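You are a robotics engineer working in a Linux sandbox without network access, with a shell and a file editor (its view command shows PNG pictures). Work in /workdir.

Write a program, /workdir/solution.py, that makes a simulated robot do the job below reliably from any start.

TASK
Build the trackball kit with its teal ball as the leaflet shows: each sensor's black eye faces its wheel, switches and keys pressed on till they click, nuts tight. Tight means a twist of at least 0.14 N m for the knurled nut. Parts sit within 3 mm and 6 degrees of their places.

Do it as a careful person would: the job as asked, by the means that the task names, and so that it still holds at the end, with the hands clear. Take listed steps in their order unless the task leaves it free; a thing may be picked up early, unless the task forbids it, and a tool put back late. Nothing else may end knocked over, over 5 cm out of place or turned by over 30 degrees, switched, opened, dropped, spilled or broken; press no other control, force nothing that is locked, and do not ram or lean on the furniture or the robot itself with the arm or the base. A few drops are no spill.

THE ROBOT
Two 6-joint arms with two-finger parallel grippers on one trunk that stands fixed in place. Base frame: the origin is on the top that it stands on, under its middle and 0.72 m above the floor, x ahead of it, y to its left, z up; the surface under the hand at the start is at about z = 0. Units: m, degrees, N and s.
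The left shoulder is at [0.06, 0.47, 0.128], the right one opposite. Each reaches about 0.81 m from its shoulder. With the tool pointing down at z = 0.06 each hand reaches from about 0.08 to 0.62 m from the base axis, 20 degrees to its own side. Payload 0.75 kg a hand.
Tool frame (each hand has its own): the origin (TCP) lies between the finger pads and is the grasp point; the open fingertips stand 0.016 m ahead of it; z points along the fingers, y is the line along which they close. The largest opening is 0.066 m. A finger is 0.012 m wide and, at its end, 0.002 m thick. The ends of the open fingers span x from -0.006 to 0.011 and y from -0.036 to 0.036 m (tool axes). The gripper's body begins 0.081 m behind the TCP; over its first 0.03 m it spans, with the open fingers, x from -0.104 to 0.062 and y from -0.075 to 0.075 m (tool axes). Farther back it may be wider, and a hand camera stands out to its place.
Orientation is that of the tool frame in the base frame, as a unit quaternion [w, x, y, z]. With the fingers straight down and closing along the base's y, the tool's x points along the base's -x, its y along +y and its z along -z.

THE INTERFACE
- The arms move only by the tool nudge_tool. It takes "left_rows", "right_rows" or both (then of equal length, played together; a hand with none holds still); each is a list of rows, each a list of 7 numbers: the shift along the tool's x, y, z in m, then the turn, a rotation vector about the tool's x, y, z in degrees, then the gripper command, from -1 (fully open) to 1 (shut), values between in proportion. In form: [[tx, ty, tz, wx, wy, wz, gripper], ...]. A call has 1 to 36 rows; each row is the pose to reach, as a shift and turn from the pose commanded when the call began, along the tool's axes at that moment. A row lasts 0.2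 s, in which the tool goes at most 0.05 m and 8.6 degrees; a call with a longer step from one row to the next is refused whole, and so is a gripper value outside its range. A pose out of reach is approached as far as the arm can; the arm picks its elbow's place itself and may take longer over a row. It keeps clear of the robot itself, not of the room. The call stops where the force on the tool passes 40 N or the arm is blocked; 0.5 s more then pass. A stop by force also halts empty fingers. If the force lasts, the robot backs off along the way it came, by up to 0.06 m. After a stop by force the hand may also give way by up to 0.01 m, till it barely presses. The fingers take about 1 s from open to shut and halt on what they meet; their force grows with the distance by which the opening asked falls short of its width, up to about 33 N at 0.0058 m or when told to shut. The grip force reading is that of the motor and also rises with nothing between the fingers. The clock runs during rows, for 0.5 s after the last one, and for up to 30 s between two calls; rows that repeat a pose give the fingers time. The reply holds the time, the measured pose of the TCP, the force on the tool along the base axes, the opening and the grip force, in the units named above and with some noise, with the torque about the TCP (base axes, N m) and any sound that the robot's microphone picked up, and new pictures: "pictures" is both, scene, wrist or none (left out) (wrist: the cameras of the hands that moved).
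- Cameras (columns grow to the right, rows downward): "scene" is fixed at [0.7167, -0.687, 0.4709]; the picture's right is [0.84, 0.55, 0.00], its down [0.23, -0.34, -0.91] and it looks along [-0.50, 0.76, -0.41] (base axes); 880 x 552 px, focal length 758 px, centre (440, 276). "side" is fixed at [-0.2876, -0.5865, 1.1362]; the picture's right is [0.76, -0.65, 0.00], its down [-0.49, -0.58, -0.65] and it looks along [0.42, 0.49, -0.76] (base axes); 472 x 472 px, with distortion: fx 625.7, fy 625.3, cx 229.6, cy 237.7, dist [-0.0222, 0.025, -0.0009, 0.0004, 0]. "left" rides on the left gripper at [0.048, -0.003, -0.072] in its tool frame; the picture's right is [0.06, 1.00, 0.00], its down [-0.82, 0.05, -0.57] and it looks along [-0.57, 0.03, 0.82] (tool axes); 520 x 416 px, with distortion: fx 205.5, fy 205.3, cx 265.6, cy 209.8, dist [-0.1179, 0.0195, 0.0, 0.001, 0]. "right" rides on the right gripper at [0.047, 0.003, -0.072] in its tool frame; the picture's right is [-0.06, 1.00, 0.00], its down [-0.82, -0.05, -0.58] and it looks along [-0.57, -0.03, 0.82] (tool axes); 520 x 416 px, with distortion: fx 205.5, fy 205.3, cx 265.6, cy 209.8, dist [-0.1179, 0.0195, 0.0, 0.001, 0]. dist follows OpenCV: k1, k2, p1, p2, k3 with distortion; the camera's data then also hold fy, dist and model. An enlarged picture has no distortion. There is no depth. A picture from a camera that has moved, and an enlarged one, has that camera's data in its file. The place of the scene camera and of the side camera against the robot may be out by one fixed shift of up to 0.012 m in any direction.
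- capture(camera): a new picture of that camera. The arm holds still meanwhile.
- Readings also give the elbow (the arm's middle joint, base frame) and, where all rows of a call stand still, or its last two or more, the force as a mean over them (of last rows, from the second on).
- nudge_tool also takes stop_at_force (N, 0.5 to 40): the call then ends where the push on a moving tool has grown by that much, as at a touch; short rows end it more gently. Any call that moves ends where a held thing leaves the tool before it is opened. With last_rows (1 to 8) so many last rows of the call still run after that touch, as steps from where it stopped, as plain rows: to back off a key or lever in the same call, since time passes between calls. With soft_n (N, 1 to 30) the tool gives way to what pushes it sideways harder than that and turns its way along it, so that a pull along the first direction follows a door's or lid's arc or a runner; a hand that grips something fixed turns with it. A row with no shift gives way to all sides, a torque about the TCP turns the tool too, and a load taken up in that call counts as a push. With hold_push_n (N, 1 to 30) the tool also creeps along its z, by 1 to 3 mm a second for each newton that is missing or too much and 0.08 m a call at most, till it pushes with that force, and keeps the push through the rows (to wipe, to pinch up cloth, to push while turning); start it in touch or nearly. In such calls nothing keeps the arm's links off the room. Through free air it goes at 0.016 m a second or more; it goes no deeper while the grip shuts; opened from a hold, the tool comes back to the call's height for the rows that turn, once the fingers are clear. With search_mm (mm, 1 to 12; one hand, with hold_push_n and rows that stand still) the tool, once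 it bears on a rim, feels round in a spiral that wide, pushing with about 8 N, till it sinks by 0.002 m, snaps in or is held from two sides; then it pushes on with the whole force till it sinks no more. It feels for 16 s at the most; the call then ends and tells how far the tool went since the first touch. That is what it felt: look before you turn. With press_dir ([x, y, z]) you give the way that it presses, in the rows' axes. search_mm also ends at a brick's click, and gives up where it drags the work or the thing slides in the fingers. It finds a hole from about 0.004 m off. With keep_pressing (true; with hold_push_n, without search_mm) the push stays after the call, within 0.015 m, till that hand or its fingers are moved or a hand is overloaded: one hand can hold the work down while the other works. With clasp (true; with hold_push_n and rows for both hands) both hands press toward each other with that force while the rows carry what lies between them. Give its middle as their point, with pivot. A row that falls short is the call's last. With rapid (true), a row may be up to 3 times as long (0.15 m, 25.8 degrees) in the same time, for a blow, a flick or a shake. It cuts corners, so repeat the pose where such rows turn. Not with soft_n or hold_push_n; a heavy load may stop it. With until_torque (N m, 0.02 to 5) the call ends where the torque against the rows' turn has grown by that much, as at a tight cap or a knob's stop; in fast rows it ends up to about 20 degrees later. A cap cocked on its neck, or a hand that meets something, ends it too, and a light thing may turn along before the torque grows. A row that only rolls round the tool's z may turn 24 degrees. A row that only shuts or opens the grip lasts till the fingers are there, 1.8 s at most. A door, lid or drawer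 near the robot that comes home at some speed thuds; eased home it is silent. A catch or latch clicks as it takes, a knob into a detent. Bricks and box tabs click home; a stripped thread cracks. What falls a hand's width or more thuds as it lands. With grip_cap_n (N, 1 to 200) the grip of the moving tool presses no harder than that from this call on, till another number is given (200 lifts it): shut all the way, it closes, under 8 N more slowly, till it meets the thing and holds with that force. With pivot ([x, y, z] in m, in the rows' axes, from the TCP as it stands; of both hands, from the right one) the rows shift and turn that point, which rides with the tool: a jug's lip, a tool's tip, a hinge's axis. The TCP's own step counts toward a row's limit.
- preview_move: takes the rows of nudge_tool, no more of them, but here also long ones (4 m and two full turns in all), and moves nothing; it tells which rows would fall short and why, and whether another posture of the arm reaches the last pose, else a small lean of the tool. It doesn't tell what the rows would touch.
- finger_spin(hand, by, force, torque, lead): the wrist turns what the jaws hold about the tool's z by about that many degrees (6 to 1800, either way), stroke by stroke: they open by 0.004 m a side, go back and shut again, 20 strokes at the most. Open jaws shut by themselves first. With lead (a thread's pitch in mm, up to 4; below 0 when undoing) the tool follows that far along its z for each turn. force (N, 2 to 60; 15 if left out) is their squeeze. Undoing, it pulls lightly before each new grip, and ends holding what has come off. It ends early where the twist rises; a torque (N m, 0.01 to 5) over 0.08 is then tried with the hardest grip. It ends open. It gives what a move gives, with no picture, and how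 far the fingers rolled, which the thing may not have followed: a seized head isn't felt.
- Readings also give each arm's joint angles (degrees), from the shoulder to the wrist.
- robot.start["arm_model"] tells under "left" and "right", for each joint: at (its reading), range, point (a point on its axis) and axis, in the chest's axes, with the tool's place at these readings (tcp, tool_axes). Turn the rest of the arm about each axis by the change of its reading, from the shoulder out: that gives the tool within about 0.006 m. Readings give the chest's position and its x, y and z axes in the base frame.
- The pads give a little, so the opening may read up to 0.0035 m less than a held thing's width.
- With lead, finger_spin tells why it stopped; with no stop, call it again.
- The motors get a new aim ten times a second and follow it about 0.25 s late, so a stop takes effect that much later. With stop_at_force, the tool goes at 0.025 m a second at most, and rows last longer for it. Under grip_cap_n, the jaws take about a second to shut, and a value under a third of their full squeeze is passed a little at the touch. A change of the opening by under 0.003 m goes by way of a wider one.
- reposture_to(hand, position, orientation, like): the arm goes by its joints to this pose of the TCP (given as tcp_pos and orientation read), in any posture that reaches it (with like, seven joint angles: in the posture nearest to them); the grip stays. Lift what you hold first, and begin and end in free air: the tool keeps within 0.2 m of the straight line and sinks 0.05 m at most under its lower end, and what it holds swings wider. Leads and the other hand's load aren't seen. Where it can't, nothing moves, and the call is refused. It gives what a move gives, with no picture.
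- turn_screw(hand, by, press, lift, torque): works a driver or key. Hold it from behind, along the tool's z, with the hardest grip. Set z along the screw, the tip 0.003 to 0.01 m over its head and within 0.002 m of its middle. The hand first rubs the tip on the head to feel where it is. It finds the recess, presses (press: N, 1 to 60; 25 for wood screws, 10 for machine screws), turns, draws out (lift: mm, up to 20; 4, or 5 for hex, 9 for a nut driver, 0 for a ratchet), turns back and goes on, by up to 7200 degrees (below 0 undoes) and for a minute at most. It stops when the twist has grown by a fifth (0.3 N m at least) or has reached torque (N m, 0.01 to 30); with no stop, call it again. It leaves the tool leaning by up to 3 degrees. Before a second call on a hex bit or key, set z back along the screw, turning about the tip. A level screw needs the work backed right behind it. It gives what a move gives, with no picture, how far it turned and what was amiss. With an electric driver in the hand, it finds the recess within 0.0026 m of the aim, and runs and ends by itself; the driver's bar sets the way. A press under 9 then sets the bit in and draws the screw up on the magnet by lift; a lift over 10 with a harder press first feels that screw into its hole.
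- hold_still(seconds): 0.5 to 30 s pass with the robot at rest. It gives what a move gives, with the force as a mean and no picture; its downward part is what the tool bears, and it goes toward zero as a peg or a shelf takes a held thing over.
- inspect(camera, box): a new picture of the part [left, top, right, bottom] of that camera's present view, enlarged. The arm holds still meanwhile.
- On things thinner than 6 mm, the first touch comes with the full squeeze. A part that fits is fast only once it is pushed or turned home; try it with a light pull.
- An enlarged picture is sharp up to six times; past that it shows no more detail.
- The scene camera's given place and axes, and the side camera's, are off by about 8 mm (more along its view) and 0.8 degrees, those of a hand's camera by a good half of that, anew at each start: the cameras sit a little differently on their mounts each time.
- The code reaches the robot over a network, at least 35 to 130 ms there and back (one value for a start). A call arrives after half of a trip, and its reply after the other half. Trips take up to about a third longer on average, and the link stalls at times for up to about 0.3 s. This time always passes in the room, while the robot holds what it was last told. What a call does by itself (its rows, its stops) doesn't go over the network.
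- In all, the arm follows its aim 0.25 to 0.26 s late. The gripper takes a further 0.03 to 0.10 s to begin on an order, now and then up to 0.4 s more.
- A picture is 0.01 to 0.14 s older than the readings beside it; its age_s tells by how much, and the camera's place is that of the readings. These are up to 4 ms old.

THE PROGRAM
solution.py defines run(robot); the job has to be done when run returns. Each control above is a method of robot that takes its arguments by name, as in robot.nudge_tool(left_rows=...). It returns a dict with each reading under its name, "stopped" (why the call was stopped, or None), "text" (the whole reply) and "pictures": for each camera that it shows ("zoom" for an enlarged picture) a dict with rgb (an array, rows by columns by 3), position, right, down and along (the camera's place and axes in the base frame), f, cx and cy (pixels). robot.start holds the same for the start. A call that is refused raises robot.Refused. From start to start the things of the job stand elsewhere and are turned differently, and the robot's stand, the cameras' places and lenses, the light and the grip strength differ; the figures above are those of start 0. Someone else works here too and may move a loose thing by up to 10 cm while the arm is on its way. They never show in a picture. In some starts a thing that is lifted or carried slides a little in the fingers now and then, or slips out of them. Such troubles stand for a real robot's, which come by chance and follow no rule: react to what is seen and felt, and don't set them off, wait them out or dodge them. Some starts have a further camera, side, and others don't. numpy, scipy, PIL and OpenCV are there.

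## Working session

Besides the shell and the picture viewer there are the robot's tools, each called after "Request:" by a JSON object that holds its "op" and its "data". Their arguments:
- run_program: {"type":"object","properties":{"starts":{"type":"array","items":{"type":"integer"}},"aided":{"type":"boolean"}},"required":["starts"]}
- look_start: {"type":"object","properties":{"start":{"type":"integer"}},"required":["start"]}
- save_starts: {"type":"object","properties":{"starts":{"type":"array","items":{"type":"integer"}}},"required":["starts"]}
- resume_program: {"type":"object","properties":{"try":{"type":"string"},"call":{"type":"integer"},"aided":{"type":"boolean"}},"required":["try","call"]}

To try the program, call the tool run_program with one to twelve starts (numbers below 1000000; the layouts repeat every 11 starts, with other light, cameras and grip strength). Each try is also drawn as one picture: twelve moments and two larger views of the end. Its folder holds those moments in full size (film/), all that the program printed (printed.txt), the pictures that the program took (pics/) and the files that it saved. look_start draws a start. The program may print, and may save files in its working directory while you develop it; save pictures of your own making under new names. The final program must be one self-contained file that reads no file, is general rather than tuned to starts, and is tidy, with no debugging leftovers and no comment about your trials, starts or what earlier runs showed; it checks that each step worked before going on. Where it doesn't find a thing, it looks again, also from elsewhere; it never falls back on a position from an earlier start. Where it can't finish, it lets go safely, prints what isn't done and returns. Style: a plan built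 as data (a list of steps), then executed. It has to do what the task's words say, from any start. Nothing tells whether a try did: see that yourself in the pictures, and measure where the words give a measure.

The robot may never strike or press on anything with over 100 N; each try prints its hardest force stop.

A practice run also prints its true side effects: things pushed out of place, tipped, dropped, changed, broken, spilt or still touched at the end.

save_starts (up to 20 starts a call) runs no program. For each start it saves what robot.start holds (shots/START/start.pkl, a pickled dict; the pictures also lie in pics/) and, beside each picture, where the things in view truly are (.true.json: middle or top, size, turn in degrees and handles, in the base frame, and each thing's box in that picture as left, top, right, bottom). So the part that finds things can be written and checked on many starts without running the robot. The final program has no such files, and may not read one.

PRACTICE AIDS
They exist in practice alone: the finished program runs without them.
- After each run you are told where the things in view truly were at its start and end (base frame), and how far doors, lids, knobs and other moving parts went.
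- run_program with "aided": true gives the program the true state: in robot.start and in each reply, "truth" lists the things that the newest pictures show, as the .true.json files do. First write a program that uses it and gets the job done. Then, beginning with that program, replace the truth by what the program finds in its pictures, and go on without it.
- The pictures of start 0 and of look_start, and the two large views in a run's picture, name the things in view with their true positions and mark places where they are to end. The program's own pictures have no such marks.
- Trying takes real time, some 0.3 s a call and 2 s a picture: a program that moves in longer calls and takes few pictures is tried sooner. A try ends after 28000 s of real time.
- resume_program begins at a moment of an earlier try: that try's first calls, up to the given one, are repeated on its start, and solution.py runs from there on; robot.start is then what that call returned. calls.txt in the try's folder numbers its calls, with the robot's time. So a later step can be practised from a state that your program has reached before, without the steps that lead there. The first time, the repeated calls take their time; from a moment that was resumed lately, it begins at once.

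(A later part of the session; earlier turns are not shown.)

```bash
cd /workdir; cat src/a_geometry.py src/b_kit.py src/c_vision.py
```

```text
import copy
import functools
import itertools
from dataclasses import dataclass, field

import cv2
import numpy as np
from scipy.spatial import ConvexHull
from scipy.spatial.transform import Rotation


# ---------------------------------------------------------------- rigid motions

def rotation(vector):
    return cv2.Rodrigues(np.asarray(vector, float))[0]


def rotvec(matrix):
    return Rotation.from_matrix(matrix[:3, :3]).as_rotvec()


def frame(turn=None, origin=(0, 0, 0)):
    pose = np.eye(4)
    if turn is not None:
        pose[:3, :3] = turn[:3, :3]
    pose[:3, 3] = origin
    return pose


def shift(x=0.0, y=0.0, z=0.0):
    return frame(origin=(x, y, z))


def spin(x=0.0, y=0.0, z=0.0):
    """A turn given as a rotation vector in degrees."""
    return frame(rotation(np.radians([x, y, z])))


def inverse(pose):
    return frame(pose[:3, :3].T, -pose[:3, :3].T @ pose[:3, 3])


def carry(pose, points):
    return np.asarray(points, float) @ pose[:3, :3].T + pose[:3, 3]


def displaced(pose, twist):
    """The pose shifted by twist[:3] and turned about its own origin by twist[3:]."""
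    return frame(rotation(twist[3:]) @ pose[:3, :3], pose[:3, 3] + twist[:3])


def twist_between(start, end):
    return np.r_[end[:3, 3] - start[:3, 3], rotvec(end[:3, :3] @ start[:3, :3].T)]


def unit(vectors):
    vectors = np.asarray(vectors, float)
    return vectors / np.maximum(np.linalg.norm(vectors, axis=-1, keepdims=True), 1e-12)


def length(vector):
    return float(np.linalg.norm(vector))


def heading(pose):
    return float(np.degrees(np.arctan2(pose[1, 0], pose[0, 0])))


def levelled(pose):
    return shift(*pose[:2, 3]) @ spin(z=heading(pose))


def spread(x, y, z, about_x, about_y, about_z):
    """Standard deviations of a pose, from millimetres and degrees."""
    return np.r_[x, y, z, np.radians([about_x, about_y, about_z])]


# ---------------------------------------------------------------- solid shapes

class Shape:
    """Convex solids, which hide and collide, and edges, which show in pictures.

    An edge is a row of its two ends and the normals of its two faces, a flag
    for rounded surfaces (these show only as an outline) and a weight.
    """

    def __init__(self, edges=(), solids=()):
        self.edges = np.array(edges, float).reshape(-1, 14)
        self.solids = list(solids)

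    def __add__(self, other):
        return Shape(np.vstack([self.edges, other.edges]), self.solids + other.solids)

    def at(self, pose):
        turn, edges = pose[:3, :3], self.edges
        moved = np.hstack([carry(pose, edges[:, 0:3]), carry(pose, edges[:, 3:6]),
                           edges[:, 6:9] @ turn.T, edges[:, 9:12] @ turn.T, edges[:, 12:]])
        solids = []
        for corners, normals, limits, paint in self.solids:
            turned = normals @ turn.T
            solids.append((carry(pose, corners), turned, limits + turned @ pose[:3, 3], paint))
        return Shape(moved, solids)

    def only_solids(self):
        return Shape((), self.solids)

    def only_edges(self):
        return Shape(self.edges)

    def corners(self):
        return np.vstack([solid[0] for solid in self.solids])

    def first_hit(self, eye, rays):
        """For unit rays from the eye: the distance to the nearest solid, and its index."""
        nearest, which = np.full(len(rays), np.inf), np.full(len(rays), -1)
        for index, (corners, normals, limits, _) in enumerate(self.solids):
            middle = corners.mean(0)
            towards = middle - eye
            radius2 = ((corners - middle) ** 2).sum(1).max()
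            near = np.flatnonzero(towards @ towards - (rays @ towards) ** 2 < radius2)
            if not len(near):
                continue
            slope = rays[near] @ normals.T
            slope[np.abs(slope) < 1e-9] = 1e-9
            reach = (limits - 0.03 - normals @ eye) / slope
            enter = np.where(slope < 0, reach, 0).max(1)
            leave = np.where(slope > 0, reach, np.inf).min(1)
            hit = (enter < leave) & (enter < nearest[near])
            nearest[near[hit]], which[near[hit]] = enter[hit], index
        return nearest, which


def join(shapes):
    return sum(shapes, Shape())


def rectangle(width, depth, radius=0.0):
    signs = ((1, 1), (-1, 1), (-1, -1), (1, -1))
    arc = np.linspace(0, np.pi / 2, 5) if radius else [0.0]
    return np.array([[sx * (width / 2 - radius) + radius * np.cos(a + k * np.pi / 2),
                      sy * (depth / 2 - radius) + radius * np.sin(a + k * np.pi / 2)]
                     for k, (sx, sy) in enumerate(signs) for a in arc])


def span(left, right, near, far):
    return np.array([[right, far], [left, far], [left, near], [right, near]])


def teeth(tip, root, count):
    angles = np.arange(2 * count) * np.pi / count
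    return np.c_[np.cos(angles), np.sin(angles)] * np.tile([tip, root], count)[:, None]


def circle(radius, sides=24):
    angles = np.arange(sides) * 2 * np.pi / sides
    return radius * (1 + (np.pi / sides) ** 2 / 3) * np.c_[np.cos(angles), np.sin(angles)]


def prism(outline, bottom, top, paint, upper=None, weights=(0.4, 1.0, 1.0)):
    """A convex outline drawn up along z; weights are for foot, side and top edges."""
    count = len(outline)
    low = np.c_[outline, np.full(count, bottom)]
    high = np.c_[outline if upper is None else upper, np.full(count, top)]
    after = (np.arange(count) + 1) % count
    sides = unit(np.cross(low[after] - low, high - low))
    up, edges = np.array([0.0, 0.0, 1.0]), []
    for i, j in enumerate(after):
        rounded = count > 8
        edges += [[*low[i], *low[j], *sides[i], *-up, 0, weights[0]],
                  [*low[j], *high[j], *sides[i], *sides[j], rounded, weights[1]],
                  [*high[i], *high[j], *sides[i], *up, 0, weights[2]]]
    limits = np.r_[(sides * low).sum(1), top, -bottom]
    solid = (np.vstack([low, high]), np.vstack([sides, up, -up]), limits, paint)
    return Shape([edge for edge in edges if edge[13] > 0], [solid])


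def box(width, depth, bottom, top, paint, **options):
    return prism(rectangle(width, depth), bottom, top, paint, **options)


def rod(radius, bottom, top, paint, **options):
    return prism(circle(radius), bottom, top, paint, **options)


def rim(outline, height, weight=1.0, facing=1):
    """An edge drawn on a level face, such as that of an opening."""
    points = np.c_[outline, np.full(len(outline), height)]
    return Shape([[*a, *b, 0, 0, facing, 0, 0, facing, 0, weight]
                  for a, b in zip(points, np.roll(points, -1, 0))])


def hoop(inner, outer, bottom, top, paint, sides=16):
    """The solids of a ring, without edges."""
    a, b = circle(inner, sides), circle(outer, sides)
    return join(prism(np.array([a[i - 1], b[i - 1], b[i], a[i]]), bottom, top, paint).only_solids()
                for i in range(sides))


def globe(radius, paint, count=600):
    heights, angles = np.linspace(-1, 1, count), np.arange(count) * np.pi * (3 - 5 ** 0.5)
    points = radius * np.c_[np.sqrt(1 - heights ** 2)[:, None] * np.c_[np.cos(angles), np.sin(angles)], heights]
    hull = ConvexHull(points)
    normals, limits = hull.equations[:, :3], -hull.equations[:, 3]
    edges = [[*points[np.delete(corners, k)].ravel(), *normals[face], *normals[other], 1, 1]
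             for face, corners in enumerate(hull.simplices)
             for k, other in enumerate(hull.neighbors[face]) if face < other]
    return Shape(edges, [(points, normals, limits, paint)])


# ---------------------------------------------------------------- the kit and the robot's body
# The kit's frame lies on the table midway between the posts; its y points away from the wrist rest.

BASE_TOP, AXLE, BOARD_SEAT, PLATE_SEAT = 15.5, 35.5, 20.5, 47.5
KEY_ROW, KEY_SPACING, POST_SPACING, REST_ROW = -76.0, 28.0, 57.0, -121.1
ALONG_X = spin(y=90)
ROLLER_LINES = (shift(y=24.5), spin(z=-90) @ shift(y=-24.5))
IDLER_LINE = spin(z=45) @ shift(y=-24.5)
ALL_EDGES = (1.0, 1.0, 1.0)


def pair(shape, x, y=0.0):
    return shape.at(shift(-x, y)) + shape.at(shift(x, y))


def forks(*places):
    """Forks along x, for an axle through the origin."""
    root, tip = span(-1.45, 1.45, 2.3, 6), span(-1.45, 1.45, 4.15, 6)
    prong = (prism(root, -2, 1.2, "blue", weights=(0, 0.7, 0))
             + prism(root, 1.2, 4.5, "blue", upper=tip, weights=(0, 1, 1)))
    fork = box(2.9, 12, -20, -2, "blue", weights=(0.3, 1, 0)) + prong + prong.at(spin(z=180))
    return join(fork.at(shift(x)) for x in places)


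def switch_shape(paint):
    return box(14, 14, 0, 13.3, paint) + box(4.9, 4.9, 13.3, 20.8, paint, weights=(0.3, 0.5, 0.5))


def cap_shape(paint):
    return prism(rectangle(26, 26, 2.6), 0, 14.3, paint, upper=rectangle(25.5, 25.5, 2.6))


ROLLER_FORKS, IDLER_FORKS = forks(-9.8, 9.8, 23.5), forks(-9.8, 9.8)
SLOT = box(9.8, 24.8, 0, 13.3, "blue")
POST = (rod(6.9, BASE_TOP, PLATE_SEAT, "steel", weights=(0.2, 0.5, 1))
        + rod(2.45, PLATE_SEAT, 71, "steel", weights=(0, 1, 0)))
PEG = rod(4.9, BASE_TOP, BOARD_SEAT, "blue") + rod(2, BOARD_SEAT, 27.5, "blue", weights=(0, 0.5, 0))
BASE = (prism(rectangle(149.5, 196, 13) + [0, -46.5], 1.5, BASE_TOP, "slate", weights=(0.2, 0.2, 0.5))
        + join((ROLLER_FORKS.at(shift(z=AXLE)) + SLOT.at(shift(42, 0, BASE_TOP))).at(line)
               for line in ROLLER_LINES)
        + IDLER_FORKS.at(IDLER_LINE @ shift(z=AXLE))
        + pair(box(16, 24, BASE_TOP, BOARD_SEAT, "blue"), KEY_SPACING, KEY_ROW)
        + pair(PEG, 50, KEY_ROW) + pair(POST, POST_SPACING)
        + pair(rod(2.75, BASE_TOP, 24.5, "steel", weights=(0, 0.5, 0)), 40, REST_ROW))

SENSOR = (box(3, 18, 0, 29, "green", weights=(0.7, 1, 1))
          + prism(span(-7.45, -1.5, -4.95, 4.95), 14.8, 24.7, "black", weights=ALL_EDGES)
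          + prism(span(1.5, 7.45, -4.95, 4.95), 14.8, 24.7, "white", weights=ALL_EDGES))
ROLLER = (rod(6, -7.5, 7.5, "black", weights=ALL_EDGES) + rod(2, -13.5, 28, "steel", weights=(1, 1, 0))
          + rod(11, 28, 32, "white", weights=ALL_EDGES)).at(ALONG_X)
IDLER = (rod(6, -7.5, 7.5, "red", weights=ALL_EDGES)
         + rod(2, -13.5, 13.5, "steel", weights=ALL_EDGES)).at(ALONG_X)
BOARD = (prism(rectangle(112, 34, 2), 0, 1.6, "green", weights=(0.2, 0.2, 1))
         + pair(box(20.5, 20.5, 1.6, 7, "black") + rim(rectangle(17.3, 17.3), 7, 0.3), KEY_SPACING)
         + pair(rim(circle(2.45), 1.6), 50)
         + prism(span(-5.95, 5.95, 2, 16), 1.6, 14.6, "steel")
         + prism(span(-5, 5, -12, -3), 1.6, 3.1, "black"))
PLATE = (prism(rectangle(142, 94, 8), 0, 10, "walnut").only_edges()
         + join(prism(outline, 0, 10, "walnut").only_solids().at(spin(z=turn)) for turn in (0, 180)
                for outline in (rectangle(43, 94, 8) + [49.5, 0], span(-36, 36, 28, 47),
                                np.array([[28, 28], [12, 28], [28, 12]]),
                                np.array([[-28, 28], [-28, 12], [-12, 28]])))
         + hoop(26.7, 29.6, 0, 15, "brass") + rod(29.9, 10, 15, "brass").only_edges()
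         + rim(circle(26.7, 48), 15) + pair(rim(circle(3), 10), POST_SPACING))
RING = (hoop(30.8, 36.9, 0, 8.6, "orange", sides=24)
        + join(rim(circle(30.8, 48), height, weight) + rim(teeth(38, 37, 24), height, weight)
               for height, weight in ((0, 0.3), (8.6, 1))))
NUT = (rod(10.3, 3, 15, "steel", weights=(0.3, 0.3, 0)) + rod(7, 0, 3, "steel").only_solids()
       + rim(circle(2.9), 15, 2.5) + rim(teeth(10.6, 9.63, 16), 15)
       + rim(circle(2.9), 0, 2.5, -1) + rim(teeth(10.6, 9.63, 16), 3, 1, -1) + rim(circle(7), 0, 0.5, -1))
REST = (prism(rectangle(120, 37.6, 7.6), 0, 15, "walnut", weights=(0.4, 1, 0.4))
        + prism(rectangle(118.8, 36.55, 7.5), 15, 22.1, "cork", weights=(0, 1, 1)))
BALL = globe(26, "teal")
RACK_AXLE = 32.0
RACK = (prism(span(-30, 109, -59.7, 59.7), 0, 12, "wood")
        + join(shape.at(shift(0, y, RACK_AXLE))
               for shape, y in ((ROLLER_FORKS, -40), (ROLLER_FORKS, 0), (IDLER_FORKS, 40)))
        + join(SLOT.at(shift(84, y, 12)) for y in (-28, 28)))

FINGERTIP = 16.0  # how far the fingers reach ahead of the TCP


def finger_shape(width):
    """Both fingers at an opening, in the tool's frame; only their ends have edges."""
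    def section(sign, back, front, inner, outer):
        return span(back, front, *sorted([sign * (width / 2 + inner), sign * (width / 2 + outer)]))

    shape = Shape()
    for sign in (1, -1):
        tip, waist = section(sign, -1.5, 8.5, -0.07, 1.43), section(sign, -12.34, 14.35, 2.96, 15.06)
        shape += prism(waist, -14, FINGERTIP, "finger", upper=tip, weights=(0, 1, 2))
        shape += (prism(section(sign, -24, 21, 5.5, 29), -44, -14, "finger", upper=waist)
                  + prism(section(sign, -27, 31, 6, 31), -64, -44, "finger")
                  + prism(section(sign, -17, 22, 8, 31), -81, -64, "finger")).only_solids()
    return shape
# ---------------------------------------------------------------- fitting shapes to pictures

class Photo:
    """Pixels; what is worked out from them is kept for the latest few photos only."""

    def __init__(self, rgb):
        self.rgb = rgb


@functools.lru_cache(maxsize=3)
def tones(photo):
    """Lightness and two colour differences, on a logarithmic scale."""
    logs = np.log(cv2.GaussianBlur(photo.rgb.astype(np.float32), (0, 0), 0.8) + 25)
    return cv2.transform(logs, np.float32([[0.33, 0.34, 0.33], [1.0, -1.0, 0.0], [0.5, 0.5, -1.0]]))


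class View:
    """An undistorted picture from a hand, with the arm's state when it was taken.

    The camera and the fingers are given in the frame that shapes are fitted in.
    """

    def __init__(self, picture, arm):
        self.arm, self.angles, self.width = arm, arm.angles, arm.width
        self.photo = Photo(picture["rgb"])
        self.focal = picture["f"]
        self.centre = np.array([picture["cx"], picture["cy"]]) - 0.5
        self.size = np.array(self.photo.rgb.shape[1::-1])
        self.camera, self.fingers = arm.mount, Shape()

    def placed(self, camera, fingers=Shape()):
        other = copy.copy(self)
        other.camera, other.fingers = camera, fingers
        return other

    @property
    def eye(self):
        return self.camera[:3, 3]

    def project(self, points):
        local = carry(inverse(self.camera), points)
        return local[..., :2] / np.maximum(local[..., 2:], 1.0) * self.focal + self.centre

    def rays(self, pixels):
        flat = (np.asarray(pixels, float) - self.centre) / self.focal
        return unit(np.concatenate([flat, np.ones_like(flat[..., :1])], -1)) @ self.camera[:3, :3].T

    def on_level(self, pixels, height):
        rays = self.rays(pixels)
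        return self.eye + rays * (height - self.eye[2]) / np.minimum(rays[..., 2:], -0.02)

    def shows(self, pixels, margin=3):
        return ((pixels > margin) & (pixels < self.size - 1 - margin)).all(-1)


def pick_pixels(image, pixels):
    grid = np.float32(pixels).reshape(len(pixels), -1, 2)
    values = cv2.remap(image, grid, None, cv2.INTER_LINEAR, borderMode=cv2.BORDER_REPLICATE)
    return values.reshape(pixels.shape[:-1] + image.shape[2:])


def edge_samples(view, shape, blockers, most=900):
    """Points on the edges in sight: place, pixel, normal in the picture and weight."""
    edges = shape.edges
    towards = unit(view.eye - (edges[:, 0:3] + edges[:, 3:6]) / 2)
    front1, front2 = (towards * edges[:, 6:9]).sum(1), (towards * edges[:, 9:12]).sum(1)
    outline = (front1 > 0) != (front2 > 0)
    crease = (np.minimum(front1, front2) > 0.06) & (edges[:, 12] == 0)
    edges = edges[outline | crease]
    spans = np.linalg.norm(view.project(edges[:, 0:3]) - view.project(edges[:, 3:6]), axis=1)
    ends = np.cumsum(np.minimum(spans, 1500))
    if not len(ends):
        return np.zeros((0, 3)), np.zeros((0, 2)), np.zeros((0, 2)), np.zeros(0)
    marks = np.arange(0.7, ends[-1], np.clip(ends[-1] / most, 1.5, 4.0))
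    index = np.searchsorted(ends, marks)
    part = ((ends[index] - marks) / np.minimum(spans, 1500)[index])[:, None]
    edges = edges[index]
    points = edges[:, 0:3] * part + edges[:, 3:6] * (1 - part)
    keep = np.flatnonzero(view.shows(view.project(points)))
    distance = np.linalg.norm(points[keep] - view.eye, axis=1)
    nearest, _ = (shape + blockers + view.fingers).first_hit(view.eye, unit(points[keep] - view.eye))
    keep = keep[nearest > distance - 0.5]
    keep = keep[::len(keep) // (2 * most) + 1]
    points, edges = points[keep], edges[keep]
    pixels = view.project(points)
    along = unit(view.project(points + 0.1 * unit(edges[:, 3:6] - edges[:, 0:3])) - pixels)
    return points, pixels, along[:, ::-1] * [1, -1], edges[:, 13]


def edge_profiles(view, pixels, normals, reach):
    """Along each normal: where the picture has a sharp edge lying the right way, and how clear."""
    steps = np.arange(-reach - 2, reach + 3)
    line = pixels[:, None] + normals[:, None] * steps[None, :, None]
    aside = normals[:, None, ::-1] * [1, -1]
    left, right = (pick_pixels(tones(view.photo), line + sign * aside) for sign in (1, -1))
    middle = (left + right) / 2
    across = np.linalg.norm(middle[:, 2:] - middle[:, :-2], axis=2)
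    along = np.linalg.norm(left - right, axis=2)[:, 2:-2]
    before, here, after = across[:, :-2], across[:, 1:-1], across[:, 2:]
    peak = (here > before) & (here >= after)
    clear = here ** 2 / (here ** 2 + EDGE_CONTRAST ** 2 + (2.5 * along) ** 2)
    between = 0.5 * (after - before) / np.maximum(2 * here - before - after, 1e-6)
    return steps[2:-2] + np.where(peak, between, 0), np.where(peak, clear, 0), here


def match_edges(places, clear, contrast, expected, sigma):
    """The likely offset of each sample's edge near the expected one, and the trust in it."""
    near = clear * np.exp(-0.5 * ((places - expected[:, None]) / sigma) ** 2)
    favour = near * np.sqrt(contrast) + 1e-12
    return (favour * places).sum(1) / favour.sum(1), near.max(1)


def pixel_rates(view, points, normals, origin):
    """How each sample moves along its normal with a twist of the shape about origin."""
    local = carry(inverse(view.camera), points)
    depth = local[:, 2:]
    rate = np.c_[normals, -(normals * local[:, :2]).sum(1, keepdims=True) / depth]
    rate = view.focal / depth * rate @ view.camera[:3, :3].T
    return np.c_[rate, np.cross(points - origin, rate)]


EDGE_CONTRAST = 0.06


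@dataclass
class Fit:
    pose: np.ndarray
    quality: float = 0.0
    samples: int = 0
    information: np.ndarray = field(default_factory=lambda: np.zeros((6, 6)))


def refine(sights, pose, deviation, prior=None, blurs=(6, 3, 1.6, 1.1)):
    """Draw a shape's edges onto those in the pictures, keeping near the prior pose.

    Each sight is a view, the shape to fit in it and the solids that may hide it.
    """
    prior = pose if prior is None else prior
    stiffness = np.diag(deviation ** -2.0)
    fit = Fit(pose)
    for sigma in blurs:
        rows = []
        for view, shape, blockers in sights:
            points, pixels, normals, weights = edge_samples(view, shape.at(pose), blockers)
            if len(points) > 8:
                rows.append((pixel_rates(view, points, normals, pose[:3, 3]), weights,
                             *edge_profiles(view, pixels, normals, int(3 * sigma + 3))))
        if not rows:
            return Fit(pose)
        rates, weights, places, clear, contrast = (np.concatenate(part) for part in zip(*rows))
        worth = weights * min(1.0, 60 / len(weights)) / max(0.8, sigma / 2) ** 2
        offset, step = twist_between(prior, pose), np.zeros(6)
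        for _ in range(8):
            found, trust = match_edges(places, clear, contrast, rates @ step, sigma)
            weighted = rates.T * (worth * trust)
            information = weighted @ rates
            step = np.linalg.solve(information + stiffness, weighted @ found - stiffness @ offset)
        pose = displaced(pose, step)
        _, trust = match_edges(places, clear, contrast, rates @ step, max(sigma, 1.6))
        fit = Fit(pose, float(trust @ weights / weights.sum()), len(weights), information)
    return fit


@functools.lru_cache(maxsize=2)
def edge_maps(photo, cell):
    """Coarse maps of edge clearness, one for each of eight directions."""
    gx = cv2.Sobel(tones(photo), cv2.CV_32F, 1, 0, scale=0.25)
    gy = cv2.Sobel(tones(photo), cv2.CV_32F, 0, 1, scale=0.25)
    xx, xy, yy = (gx * gx).sum(2), (gx * gy).sum(2), (gy * gy).sum(2)
    window, maps = np.ones((cell | 1, cell | 1), np.uint8), []
    for angle in np.arange(8) * np.pi / 8:
        c, s = np.float32(np.cos(angle)), np.float32(np.sin(angle))
        across = c * c * xx + 2 * c * s * xy + s * s * yy
        clear = across / (across + 4 * (xx + yy - across) + (1.5 * EDGE_CONTRAST) ** 2)
        maps.append(cv2.GaussianBlur(cv2.dilate(clear, window)[::cell, ::cell], (0, 0), 0.7))
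    return np.array(maps) - 0.5 * np.mean(maps, axis=0)


def slide(view, shape, pose, reach, blockers=Shape(), cell=4, level=True):
    """Shift the shape across the picture, by up to reach pixels, to where its edges match best."""
    points, pixels, normals, weights = edge_samples(view, shape.at(pose), blockers, most=200)
    if len(points) < 10:
        return -1.0, pose
    span = int(reach / cell) + 1
    maps = np.pad(edge_maps(view.photo, cell), ((0, 0), (span, span + 1), (span, span + 1)))
    direction = np.round(np.arctan2(normals[:, 1], normals[:, 0]) * 8 / np.pi).astype(int) % 8
    score = np.zeros((2 * span + 1, 2 * span + 1), np.float32)
    for (u, v), k, weight in zip(np.round(pixels / cell).astype(int), direction, weights):
        score += np.float32(weight) * maps[k, v:v + 2 * span + 1, u:u + 2 * span + 1]
    row, column = np.unravel_index(score.argmax(), score.shape)
    middle = points.mean(0)
    target = view.project(middle) + cell * np.array([column - span, row - span])
    if level:
        moved = view.on_level(target, middle[2])
    else:
        moved = view.eye + view.rays(target) * length(middle - view.eye)
    return float(score.max() / weights.sum()), shift(*(moved - middle)) @ pose


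def track(view, shape, pose, deviation, blockers=Shape(), level=True):
    """Fit a shape that is expected within a few deviations of the pose."""
    reach = min(2.5 * deviation[0] * view.focal / length(pose[:3, 3] - view.eye), 160)
    turned = [displaced(pose, np.r_[0, 0, 0, 0, 0, turn * deviation[5]]) for turn in (-1.5, 0, 1.5)]
    guesses = [pose] + [slide(view, shape, guess, reach, blockers, level=level)[1] for guess in turned]
    return max((refine([(view, shape, blockers)], guess, deviation, prior=pose) for guess in guesses),
               key=lambda fit: fit.quality)
```

```bash
cd /workdir; cat src/d_arm.py src/e_calibration.py src/f_parts.py
```

```text
# ---------------------------------------------------------------- the arms

DOWN = spin(y=180)
JOINTS = [0, 1, 3, 4, 5, 6]
BIG_JOINTS = np.array([1, 1, 1, 0, 0, 0])
FULL_OPENING = 66.0
FRICTION = np.radians([0.28, 0.5, 0.38, 0.15, 0.1, 0.35])  # lag of each joint behind its aim
STIFFNESS = 1000 * np.array([43.0, 265, 227, 10, 37, 10])  # N mm for a radian


class Setback(Exception):
    """Something went wrong that another attempt may mend."""


def camera_pose(picture):
    axes = np.array([picture["right"], picture["down"], picture["along"]]).T
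    return frame(Rotation.from_matrix(axes).as_matrix(), 1000 * np.asarray(picture["position"]))


class Linkage:
    """Kinematics of one arm: waist, shoulder, elbow and a wrist of roll, pitch and roll."""

    def __init__(self, start, side):
        model = start["arm_model"][side]
        points = 1000 * np.array(model["point"])[JOINTS]
        mirror = -model["axis"][0][2]
        self.signs = np.array([mirror, 1, 1, mirror, 1, mirror])
        self.limits = np.radians(model["range"])[JOINTS]
        self.shoulder = points[1] + np.round(1000 * np.array(start["chest position"]))
        self.upper, self.fore = length(points[2] - points[1]), length(points[4] - points[2])
        self.hand = length(1000 * np.array(model["tcp"]) - points[4])
        outward, _, upward = carry(spin(z=mirror * model["at"][0]), points[2] - points[1])
        self.crook = np.arctan2(outward, upward) - np.radians(model["at"][1])

    def pose(self, angles):
        waist, shoulder, elbow, twist, pitch, roll = np.degrees(angles)
        lean = angles[1] + self.crook
        return (shift(*self.shoulder) @ spin(z=-waist)
                @ shift(self.upper * np.sin(lean), 0, self.upper * np.cos(lean))
                @ spin(y=shoulder + elbow) @ shift(z=self.fore)
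                @ spin(z=-twist) @ spin(y=pitch) @ spin(z=-roll) @ shift(z=self.hand))

    def rates(self, angles):
        """The tool's twist for a turn of each joint."""
        here = self.pose(angles)
        return np.array([twist_between(here, self.pose(angles + 1e-4 * one)) for one in np.eye(6)]).T / 1e-4

    def solve(self, poses):
        """Joint angles, elbow up, for one tool pose or a stack of them."""
        x, y, z = np.moveaxis(poses[..., :3, 3] - self.hand * poses[..., :3, 2] - self.shoulder, -1, 0)
        bearing, radius = np.arctan2(y, x), np.hypot(x, y)
        bend = np.arccos(np.clip((radius ** 2 + z ** 2 - self.upper ** 2 - self.fore ** 2)
                                 / (2 * self.upper * self.fore), -1, 1))
        lean = np.arctan2(radius, z) - np.arctan2(self.fore * np.sin(bend), self.upper + self.fore * np.cos(bend))
        forearm = Rotation.from_euler("ZY", np.stack([bearing, lean + bend], -1)).as_matrix()
        wrist = np.swapaxes(forearm, -1, -2) @ poses[..., :3, :3]
        return np.stack([-bearing, lean - self.crook, bend + self.crook,
                         -np.arctan2(wrist[..., 1, 2], wrist[..., 0, 2]),
                         np.arccos(np.clip(wrist[..., 2, 2], -1, 1)),
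                         -np.arctan2(wrist[..., 2, 1], -wrist[..., 2, 0])], -1)

    def leeway(self, angles):
        """Degrees left before a joint's limit, the stretched elbow or the straight wrist."""
        low = np.maximum(self.limits[:, 0], np.radians([-180, -180, 33, -180, 8, -180]))
        high = np.minimum(self.limits[:, 1], np.radians([180, 180, 160, 180, 180, 180]))
        return np.degrees(np.minimum(angles - low, high - angles).min(-1))

    def between(self, start, end, parts):
        """Tool poses on the way: straight, but bowed round the shoulder, and turned by the joints."""
        first, last = self.solve(start), self.solve(end)
        nearest = min(300.0, *(length((pose[:3, 3] - self.shoulder)[:2]) for pose in (start, end)))
        poses = []
        for part in parts:
            place = (1 - part) * start[:3, 3] + part * end[:3, 3] - self.shoulder
            place[:2] *= max(1.0, nearest / length(place[:2]))
            jointwise = self.pose((1 - part) * first + part * last)
            straight = frame(jointwise, place + self.shoulder)
            poses.append(straight if self.leeway(self.solve(straight)) > -2 else jointwise)
        return np.array(poses)


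class Arm:
    """One arm, moved by true poses: the offsets and the friction of its joints are allowed for."""

    def __init__(self, robot, side):
        self.robot, self.side, self.sign = robot, side, 1 if side == "left" else -1
        self.links = Linkage(robot.start, side)
        self.offsets = np.zeros(6)  # true joint angles less the readings
        self.stand = np.zeros(3)  # the shoulder's true place less its given one
        self.lead = np.zeros(6)  # the motors' aims less the readings
        self.friction = FRICTION.copy()
        self.grip = -1.0
        self.heard = ""
        self.read(robot.start)
        self.lens = robot.start["pictures"][side]
        self.mount = inverse(self.pose) @ camera_pose(self.lens)
        self.table_tone = None

    def read(self, reply):
        self.reply = reply
        self.heard += reply.get("heard") or ""
        w, x, y, z = reply[self.side + "_orientation"]
        self.angles = self.links.solve(frame(Rotation.from_quat([x, y, z, w]).as_matrix(),
                                             1000 * np.array(reply[self.side + "_tcp_pos"])))
        self.width = 1000 * reply[self.side + "_gripper_width"]
        return reply

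    def pose_at(self, angles):
        return shift(*self.stand) @ self.links.pose(angles + self.offsets)

    @property
    def pose(self):
        return self.pose_at(self.angles)

    def angles_for(self, poses):
        return self.links.solve(shift(*-self.stand) @ poses) - self.offsets

    def leeway(self, poses):
        return self.links.leeway(self.angles_for(poses))

    def send(self, aims, **options):
        """Play joint aims as rows; what the joints fail to follow is kept as their lead."""
        start, steps = inverse(self.links.pose(self.angles + self.lead)), []
        for first, second in itertools.pairwise((self.angles + self.lead, *aims)):
            stride = twist_between(self.links.pose(first), self.links.pose(second))
            count = int(max(length(stride[:3]) / 44, np.degrees(length(stride[3:])) / 7.6)) + 1
            steps += [start @ self.links.pose(aim) for aim in np.linspace(first, second, count + 1)[1:]]
        return self.play([np.r_[step[:3, 3] / 1000, np.degrees(rotvec(step))] for step in steps], aims[-1], **options)

    def play(self, rows, last_aim, **options):
        rows = [np.r_[row, self.grip].tolist() for row in rows]
        self.read(self.robot.nudge_tool(**{self.side + "_rows": rows}, **options))
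        self.lead = np.zeros(6) if self.reply["stopped"] else last_aim - self.angles
        return self.reply

    def roll(self, turn, pace=23.0, **options):
        """Turn the last joint alone, clockwise as seen from behind the hand."""
        rows = [(0, 0, 0, 0, 0, part) for part in np.linspace(0, turn, int(abs(turn) / pace) + 2)[1:]]
        return self.play(rows, self.angles + self.lead - np.radians([0, 0, 0, 0, 0, turn]), **options)

    def drive(self, poses, rest=False, push=0.0, free=True):
        """Lead the tool through poses, a row apart, pressing down with push newtons.

        With rest the motors end unstrained, so that the arm does not creep on.
        In free air, what the joints miss corrects the estimate of their friction.
        """
        goals = self.angles_for(np.asarray(poses))
        sense = np.clip((goals - np.vstack([[self.angles] * 3, goals])[:-3]) / np.radians(0.07), -1, 1)
        aims = goals + self.friction * sense
        if push:
            aims -= push * self.links.rates(self.angles)[2] / STIFFNESS
        if rest:
            aims = np.vstack([aims, aims[-1], goals[-1]])
        for part in np.array_split(aims, len(aims) // 31 + 1):
            if self.send(part)["stopped"]:
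                raise Setback(self.reply["stopped"])
        if free:
            miss = np.clip(goals[-1] - self.angles, -0.01, 0.01) * (np.abs(sense[-1]) == 1)
            self.friction = np.clip(self.friction + 0.2 * miss * sense[-1], 0.3 * FRICTION, FRICTION + 0.004)
            self.lead = self.lead - 0.35 * miss

    def move(self, *targets, pace=26.0):
        """Go through the target poses, easing in and out, and come to rest."""
        poses = []
        for start, end in itertools.pairwise((self.pose, *targets)):
            sample = self.links.between(start, end, np.linspace(0, 1, 9))
            steps = np.array([twist_between(a, b) for a, b in itertools.pairwise(sample)])
            travel, turning = (8 * np.linalg.norm(part, axis=1).max() for part in np.hsplit(steps, 2))
            rows = max(travel / pace, np.degrees(turning) / 5.2)
            parts = np.linspace(0, 1, int(rows) + 3 * (rows > 0.01))[1:]
            poses += list(self.links.between(start, end, parts - 0.07 * np.sin(2 * np.pi * parts)))
        if poses:
            self.drive(poses, rest=True)

    def steer(self, target, drop, point=None, **options):
        """Sink by drop, with the wrist alone keeping a point of the tool over its place in target."""
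        here = self.pose
        target = shift(z=here[2, 3] - drop - target[2, 3]) @ target
        pivot = carry(target, [0, 0, FINGERTIP] if point is None else point)
        planned, present = (carry(pose, [0, 0, -self.links.hand]) for pose in (target, here))
        swing = frame(rotation(np.cross(unit(planned - pivot), unit(present - [0, 0, drop] - pivot))))
        self.drive([shift(*pivot) @ swing @ shift(*-pivot) @ target], **options)
        return here[2, 3] - self.pose[2, 3]

    def lower(self, target, point=None):
        """Come straight down onto a pose in free air, in ever shorter steps."""
        for _ in range(16):
            height = self.pose[2, 3] - target[2, 3]
            if height < 0.7:
                break
            self.steer(target, min(height, max(2.5, 0.45 * height), 10), point)

    def relax(self):
        """Take the strain off the motors, so that the arm does not creep on."""
        self.send([self.angles - 0.3 * np.clip(self.lead, -self.friction, self.friction) * BIG_JOINTS])

    def set_opening(self, width, **options):
        self.grip = 1 - 2 * np.clip(width / FULL_OPENING, 0, 1)
        self.send([self.angles + self.lead], **options)

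    def framed(self, view):
        """The view with its camera and the fingers where the present calibration puts them."""
        tool = self.pose_at(view.angles)
        return view.placed(tool @ self.mount, finger_shape(view.width).only_solids().at(tool))

    def snap(self, box):
        reply = self.robot.inspect(camera=self.side, box=[int(edge) for edge in box])
        self.heard += reply.get("heard") or ""
        return self.framed(View(reply["pictures"]["zoom"], self))

    def look(self, point, radius):
        """An enlarged picture of the space within radius of a point."""
        x, y, depth = carry(inverse(self.pose @ self.mount), point)
        flat = (np.array([x, y]) + radius * np.array([[-1.25, 0], [0, -1], [1.25, 0], [0, 1]])) / depth
        squared = np.minimum((flat ** 2).sum(1, keepdims=True), 3.0)
        k1, k2 = self.lens["dist"][:2]
        pixels = flat * (1 + k1 * squared + k2 * squared ** 2) * self.lens["f"] + [self.lens["cx"], self.lens["cy"]]
        whole = np.array(self.lens["rgb"].shape[1::-1])
        half = whole / 2 * np.clip((np.ptp(pixels, axis=0) / whole).max(), 1 / 6, 1)
        middle = np.clip(pixels.mean(0), half, whole - half)
        return self.snap(np.r_[middle - half, middle + half])


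# ---------------------------------------------------------------- calibration

MOUNT_SPREAD = spread(4, 4, 6, 0.3, 0.3, 0.3)
ARM_SPREAD = np.r_[np.radians([1, 1, 1, 3, 2, 5]), 4, 4, 3]  # joint offsets, then the stand's
SIGHTING_NOISE = spread(0.2, 0.2, 0.3, 0.08, 0.08, 0.08)


def fit_fingers(arm, views):
    """Where the fingers truly are in the frame that the camera's given place takes for the tool's."""
    sights = [(view.placed(arm.mount), finger_shape(view.width), Shape()) for view in views]
    view, shape, _ = sights[len(sights) // 2]
    guesses = [slide(view, shape, shift(*depth * arm.mount[:3, 2]), 90, level=False)[1]
               for depth in range(-12, 13, 4)]
    return max((refine(sights, guess, MOUNT_SPREAD, prior=np.eye(4), blurs=(10, 6, 3, 1.6, 1.1))
                for guess in guesses), key=lambda fit: fit.quality)


def whitener(information, noise):
    covariance = np.linalg.inv(information) + np.diag(noise ** 2)
    return np.linalg.cholesky(np.linalg.inv(covariance)).T


def adjust_arms(arms, sightings, base):
    """Set the joint offsets and camera mounts that make all sightings of the base agree; give its pose."""
    seen = [(view, inverse(view.camera) @ fit.pose, whitener(fit.information + 1e-3 * np.eye(6), SIGHTING_NOISE))
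            for view, fit in sightings]

    def unpack(values):
        for arm, own in zip(arms, values[3:].reshape(-1, 15)):
            arm.offsets, arm.stand = own[:6], own[6:9]
            arm.mount = inverse(displaced(np.eye(4), own[9:])) @ arm.finger_mount
        return displaced(base, np.r_[values[:2], 0, 0, 0, values[2]])

    def misfit(values):
        pose = unpack(values)
        errors = [np.r_[own[:9] / ARM_SPREAD, arm.finger_weight @ own[9:]]
                  for arm, own in zip(arms, values[3:].reshape(-1, 15))]
        for view, in_camera, weight in seen:
            camera = view.arm.pose_at(view.angles) @ view.arm.mount
            errors.append(weight @ twist_between(pose, camera @ in_camera))
        return np.concatenate(errors)

    values = np.concatenate([np.zeros(3)] + [np.r_[arm.offsets, arm.stand, np.zeros(6)] for arm in arms])
    for tolerance in (1000, 30, 5, 2.5, 2.5, 2.5):
        errors = misfit(values)
        trust = (1 + (errors / tolerance) ** 2) ** -0.5
        rates = np.array([misfit(values + 1e-5 * one) - errors for one in np.eye(len(values))]) / 1e-5
        values = values - np.linalg.lstsq((rates * trust).T, errors * trust, rcond=None)[0]
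    return unpack(values)


def set_mount(arm, views):
    fit = fit_fingers(arm, views)
    arm.mount = arm.finger_mount = inverse(fit.pose) @ arm.mount
    arm.finger_weight = whitener(fit.information + np.diag(MOUNT_SPREAD ** -2.0), SIGHTING_NOISE / 2)
    return fit.quality


# ---------------------------------------------------------------- the parts and the plan

PAD = 3.0  # the middle of the fingertips, along the tool's x
UPRIGHT, UPSIDE_DOWN, ON_SIDE = np.eye(4), spin(x=180), spin(x=90)


def pinch(contact, width, beyond=3.0, pad=PAD):
    """Holds that close along the contact frame's y, from all round it, with the tips beyond its origin."""
    return [(contact @ spin(z=turn) @ spin(y=lean) @ DOWN @ shift(-pad, 0, beyond - FINGERTIP), width)
            for turn in (0, 180) for lean in range(0, 360, 15)]


class Kind:
    """A sort of thing: its shape, the paint it is spotted by, its holds and its ways of lying.

    It looks the same after a turn of 360 / fold degrees about z; with axle, after any turn about x.
    """

    def __init__(self, name, shape, cue, holds=(), rests=(UPRIGHT,), steady=1, fold=1, axle=False):
        self.name, self.shape, self.cue, self.fold = name, shape, cue, fold
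        self.grips = np.array([grip for grip, _ in holds])
        self.widths = np.array([width for _, width in holds])
        corners = shape.corners()
        self.hull = corners[ConvexHull(corners).vertices]
        self.middle = (corners.min(0) + corners.max(0)) / 2
        self.radius = np.linalg.norm(corners - self.middle, axis=1).max()
        self.rests = [shift(z=-carry(rest, corners)[:, 2].min()) @ rest for rest in rests]
        self.steady_rests = self.rests[:steady]
        self.symmetries = np.array([spin(z=360 * k / fold) @ spin(x=roll) for k in range(fold)
                                    for roll in range(0, 360, 15 if axle else 360)])


def switch_kind(paint):
    return Kind(paint + " switch", switch_shape(paint), paint, pinch(shift(z=10.5), 14, 2.5), fold=4,
                rests=(UPRIGHT, ON_SIDE, spin(x=121)), steady=2)


def cap_kind(paint):
    return Kind(paint + " key", cap_shape(paint), paint, pinch(shift(z=8), 26), fold=4,
                rests=(UPRIGHT, ON_SIDE), steady=2)


DRUM_HOLDS = pinch(UPRIGHT, 12, pad=3.5)
BASES = Kind("base", BASE, "blue")
RACKS = Kind("rack", RACK, "blue")
SENSORS = Kind("sensor", SENSOR, "green",
               pinch(shift(z=20.5) @ spin(z=90), 15) + pinch(shift(z=21.5), 18) + pinch(shift(z=8), 18),
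               rests=(UPRIGHT, spin(y=90), spin(y=-90), UPSIDE_DOWN, spin(y=68), spin(y=-68),
                      ON_SIDE, spin(x=-90)), steady=3)
ROLLERS = Kind("slotted roller", ROLLER, "busy", DRUM_HOLDS, rests=(spin(y=-12), spin(y=90)), axle=True)
IDLERS = Kind("idler", IDLER, "red", DRUM_HOLDS, fold=2, axle=True)
BOARDS = Kind("switch board", BOARD, "green",
              pinch(shift(0, 9, 9.5), 14) + pinch(shift(0, 9, 9.5) @ spin(z=90), 12))
PLATES = Kind("top plate", PLATE, "yellow", pinch(shift(0, 36.7, 7), 20.6), fold=2)
NUTS = Kind("nut", NUT, "busy", pinch(shift(z=9), 22, pad=0), fold=16,
            rests=(UPRIGHT, ON_SIDE, UPSIDE_DOWN), steady=2)
RINGS = Kind("ring", RING, "orange", pinch(shift(0, 34.2, 6), 7.6, 2.0), fold=24)
BALLS = Kind("teal ball", BALL, "teal", pinch(UPRIGHT, 52, 2.5), fold=24)
RESTS = Kind("wrist rest", REST, "cork", pinch(shift(z=12), 38, pad=-6), fold=2,
             rests=(UPRIGHT, ON_SIDE, UPSIDE_DOWN), steady=2)
RACKED = ((ROLLERS, shift(0, -40, RACK_AXLE)), (ROLLERS, shift(0, 0, RACK_AXLE)), (IDLERS, shift(0, 40, RACK_AXLE)))


@dataclass(eq=False)
class Step:
    """Bring a part to its seat in the kit's frame.

    It first meets the kit at entry above the seat, and is let go at drop above it.
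    """
    name: str
    kind: Kind
    seat: np.ndarray
    entry: float
    drop: float = 0.0
    finish: str = ""


SENSOR_SEAT, ROLLER_SEAT, SWITCH_SEAT, CAP_SEAT, PLATE_TOP, BALL_SEAT = 15.8, 34.7, 23.3, 37.3, 58.0, 55.7
PLAN = [
    Step("first sensor", SENSORS, ROLLER_LINES[0] @ shift(42, 0, SENSOR_SEAT), entry=14),
    Step("second sensor", SENSORS, ROLLER_LINES[1] @ shift(42, 0, SENSOR_SEAT), entry=14),
    Step("first roller", ROLLERS, ROLLER_LINES[0] @ shift(z=ROLLER_SEAT), entry=11),
    Step("second roller", ROLLERS, ROLLER_LINES[1] @ shift(z=ROLLER_SEAT), entry=11),
    Step("idler", IDLERS, IDLER_LINE @ shift(z=ROLLER_SEAT), entry=11),
    Step("switch board", BOARDS, shift(0, KEY_ROW, BOARD_SEAT + 0.5), entry=9),
    Step("red switch", switch_kind("red"), shift(-KEY_SPACING, KEY_ROW, SWITCH_SEAT), entry=6, finish="click"),
    Step("yellow switch", switch_kind("yellow"), shift(KEY_SPACING, KEY_ROW, SWITCH_SEAT), entry=6, finish="click"),
    Step("red key", cap_kind("red"), shift(-KEY_SPACING, KEY_ROW, CAP_SEAT), entry=8, finish="click"),
    Step("yellow key", cap_kind("yellow"), shift(KEY_SPACING, KEY_ROW, CAP_SEAT), entry=8, finish="click"),
    Step("top plate", PLATES, shift(z=PLATE_TOP - 10), entry=26),
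    Step("first nut", NUTS, shift(-POST_SPACING, 0, PLATE_TOP), entry=15, drop=4, finish="tighten"),
    Step("second nut", NUTS, shift(POST_SPACING, 0, PLATE_TOP), entry=15, drop=4, finish="tighten"),
    Step("ring", RINGS, shift(z=PLATE_TOP), entry=6, drop=2.3),
    Step("ball", BALLS, shift(z=BALL_SEAT), entry=22, drop=19.5),
    Step("wrist rest", RESTS, shift(0, REST_ROW, BASE_TOP + 0.5), entry=11),
]
```

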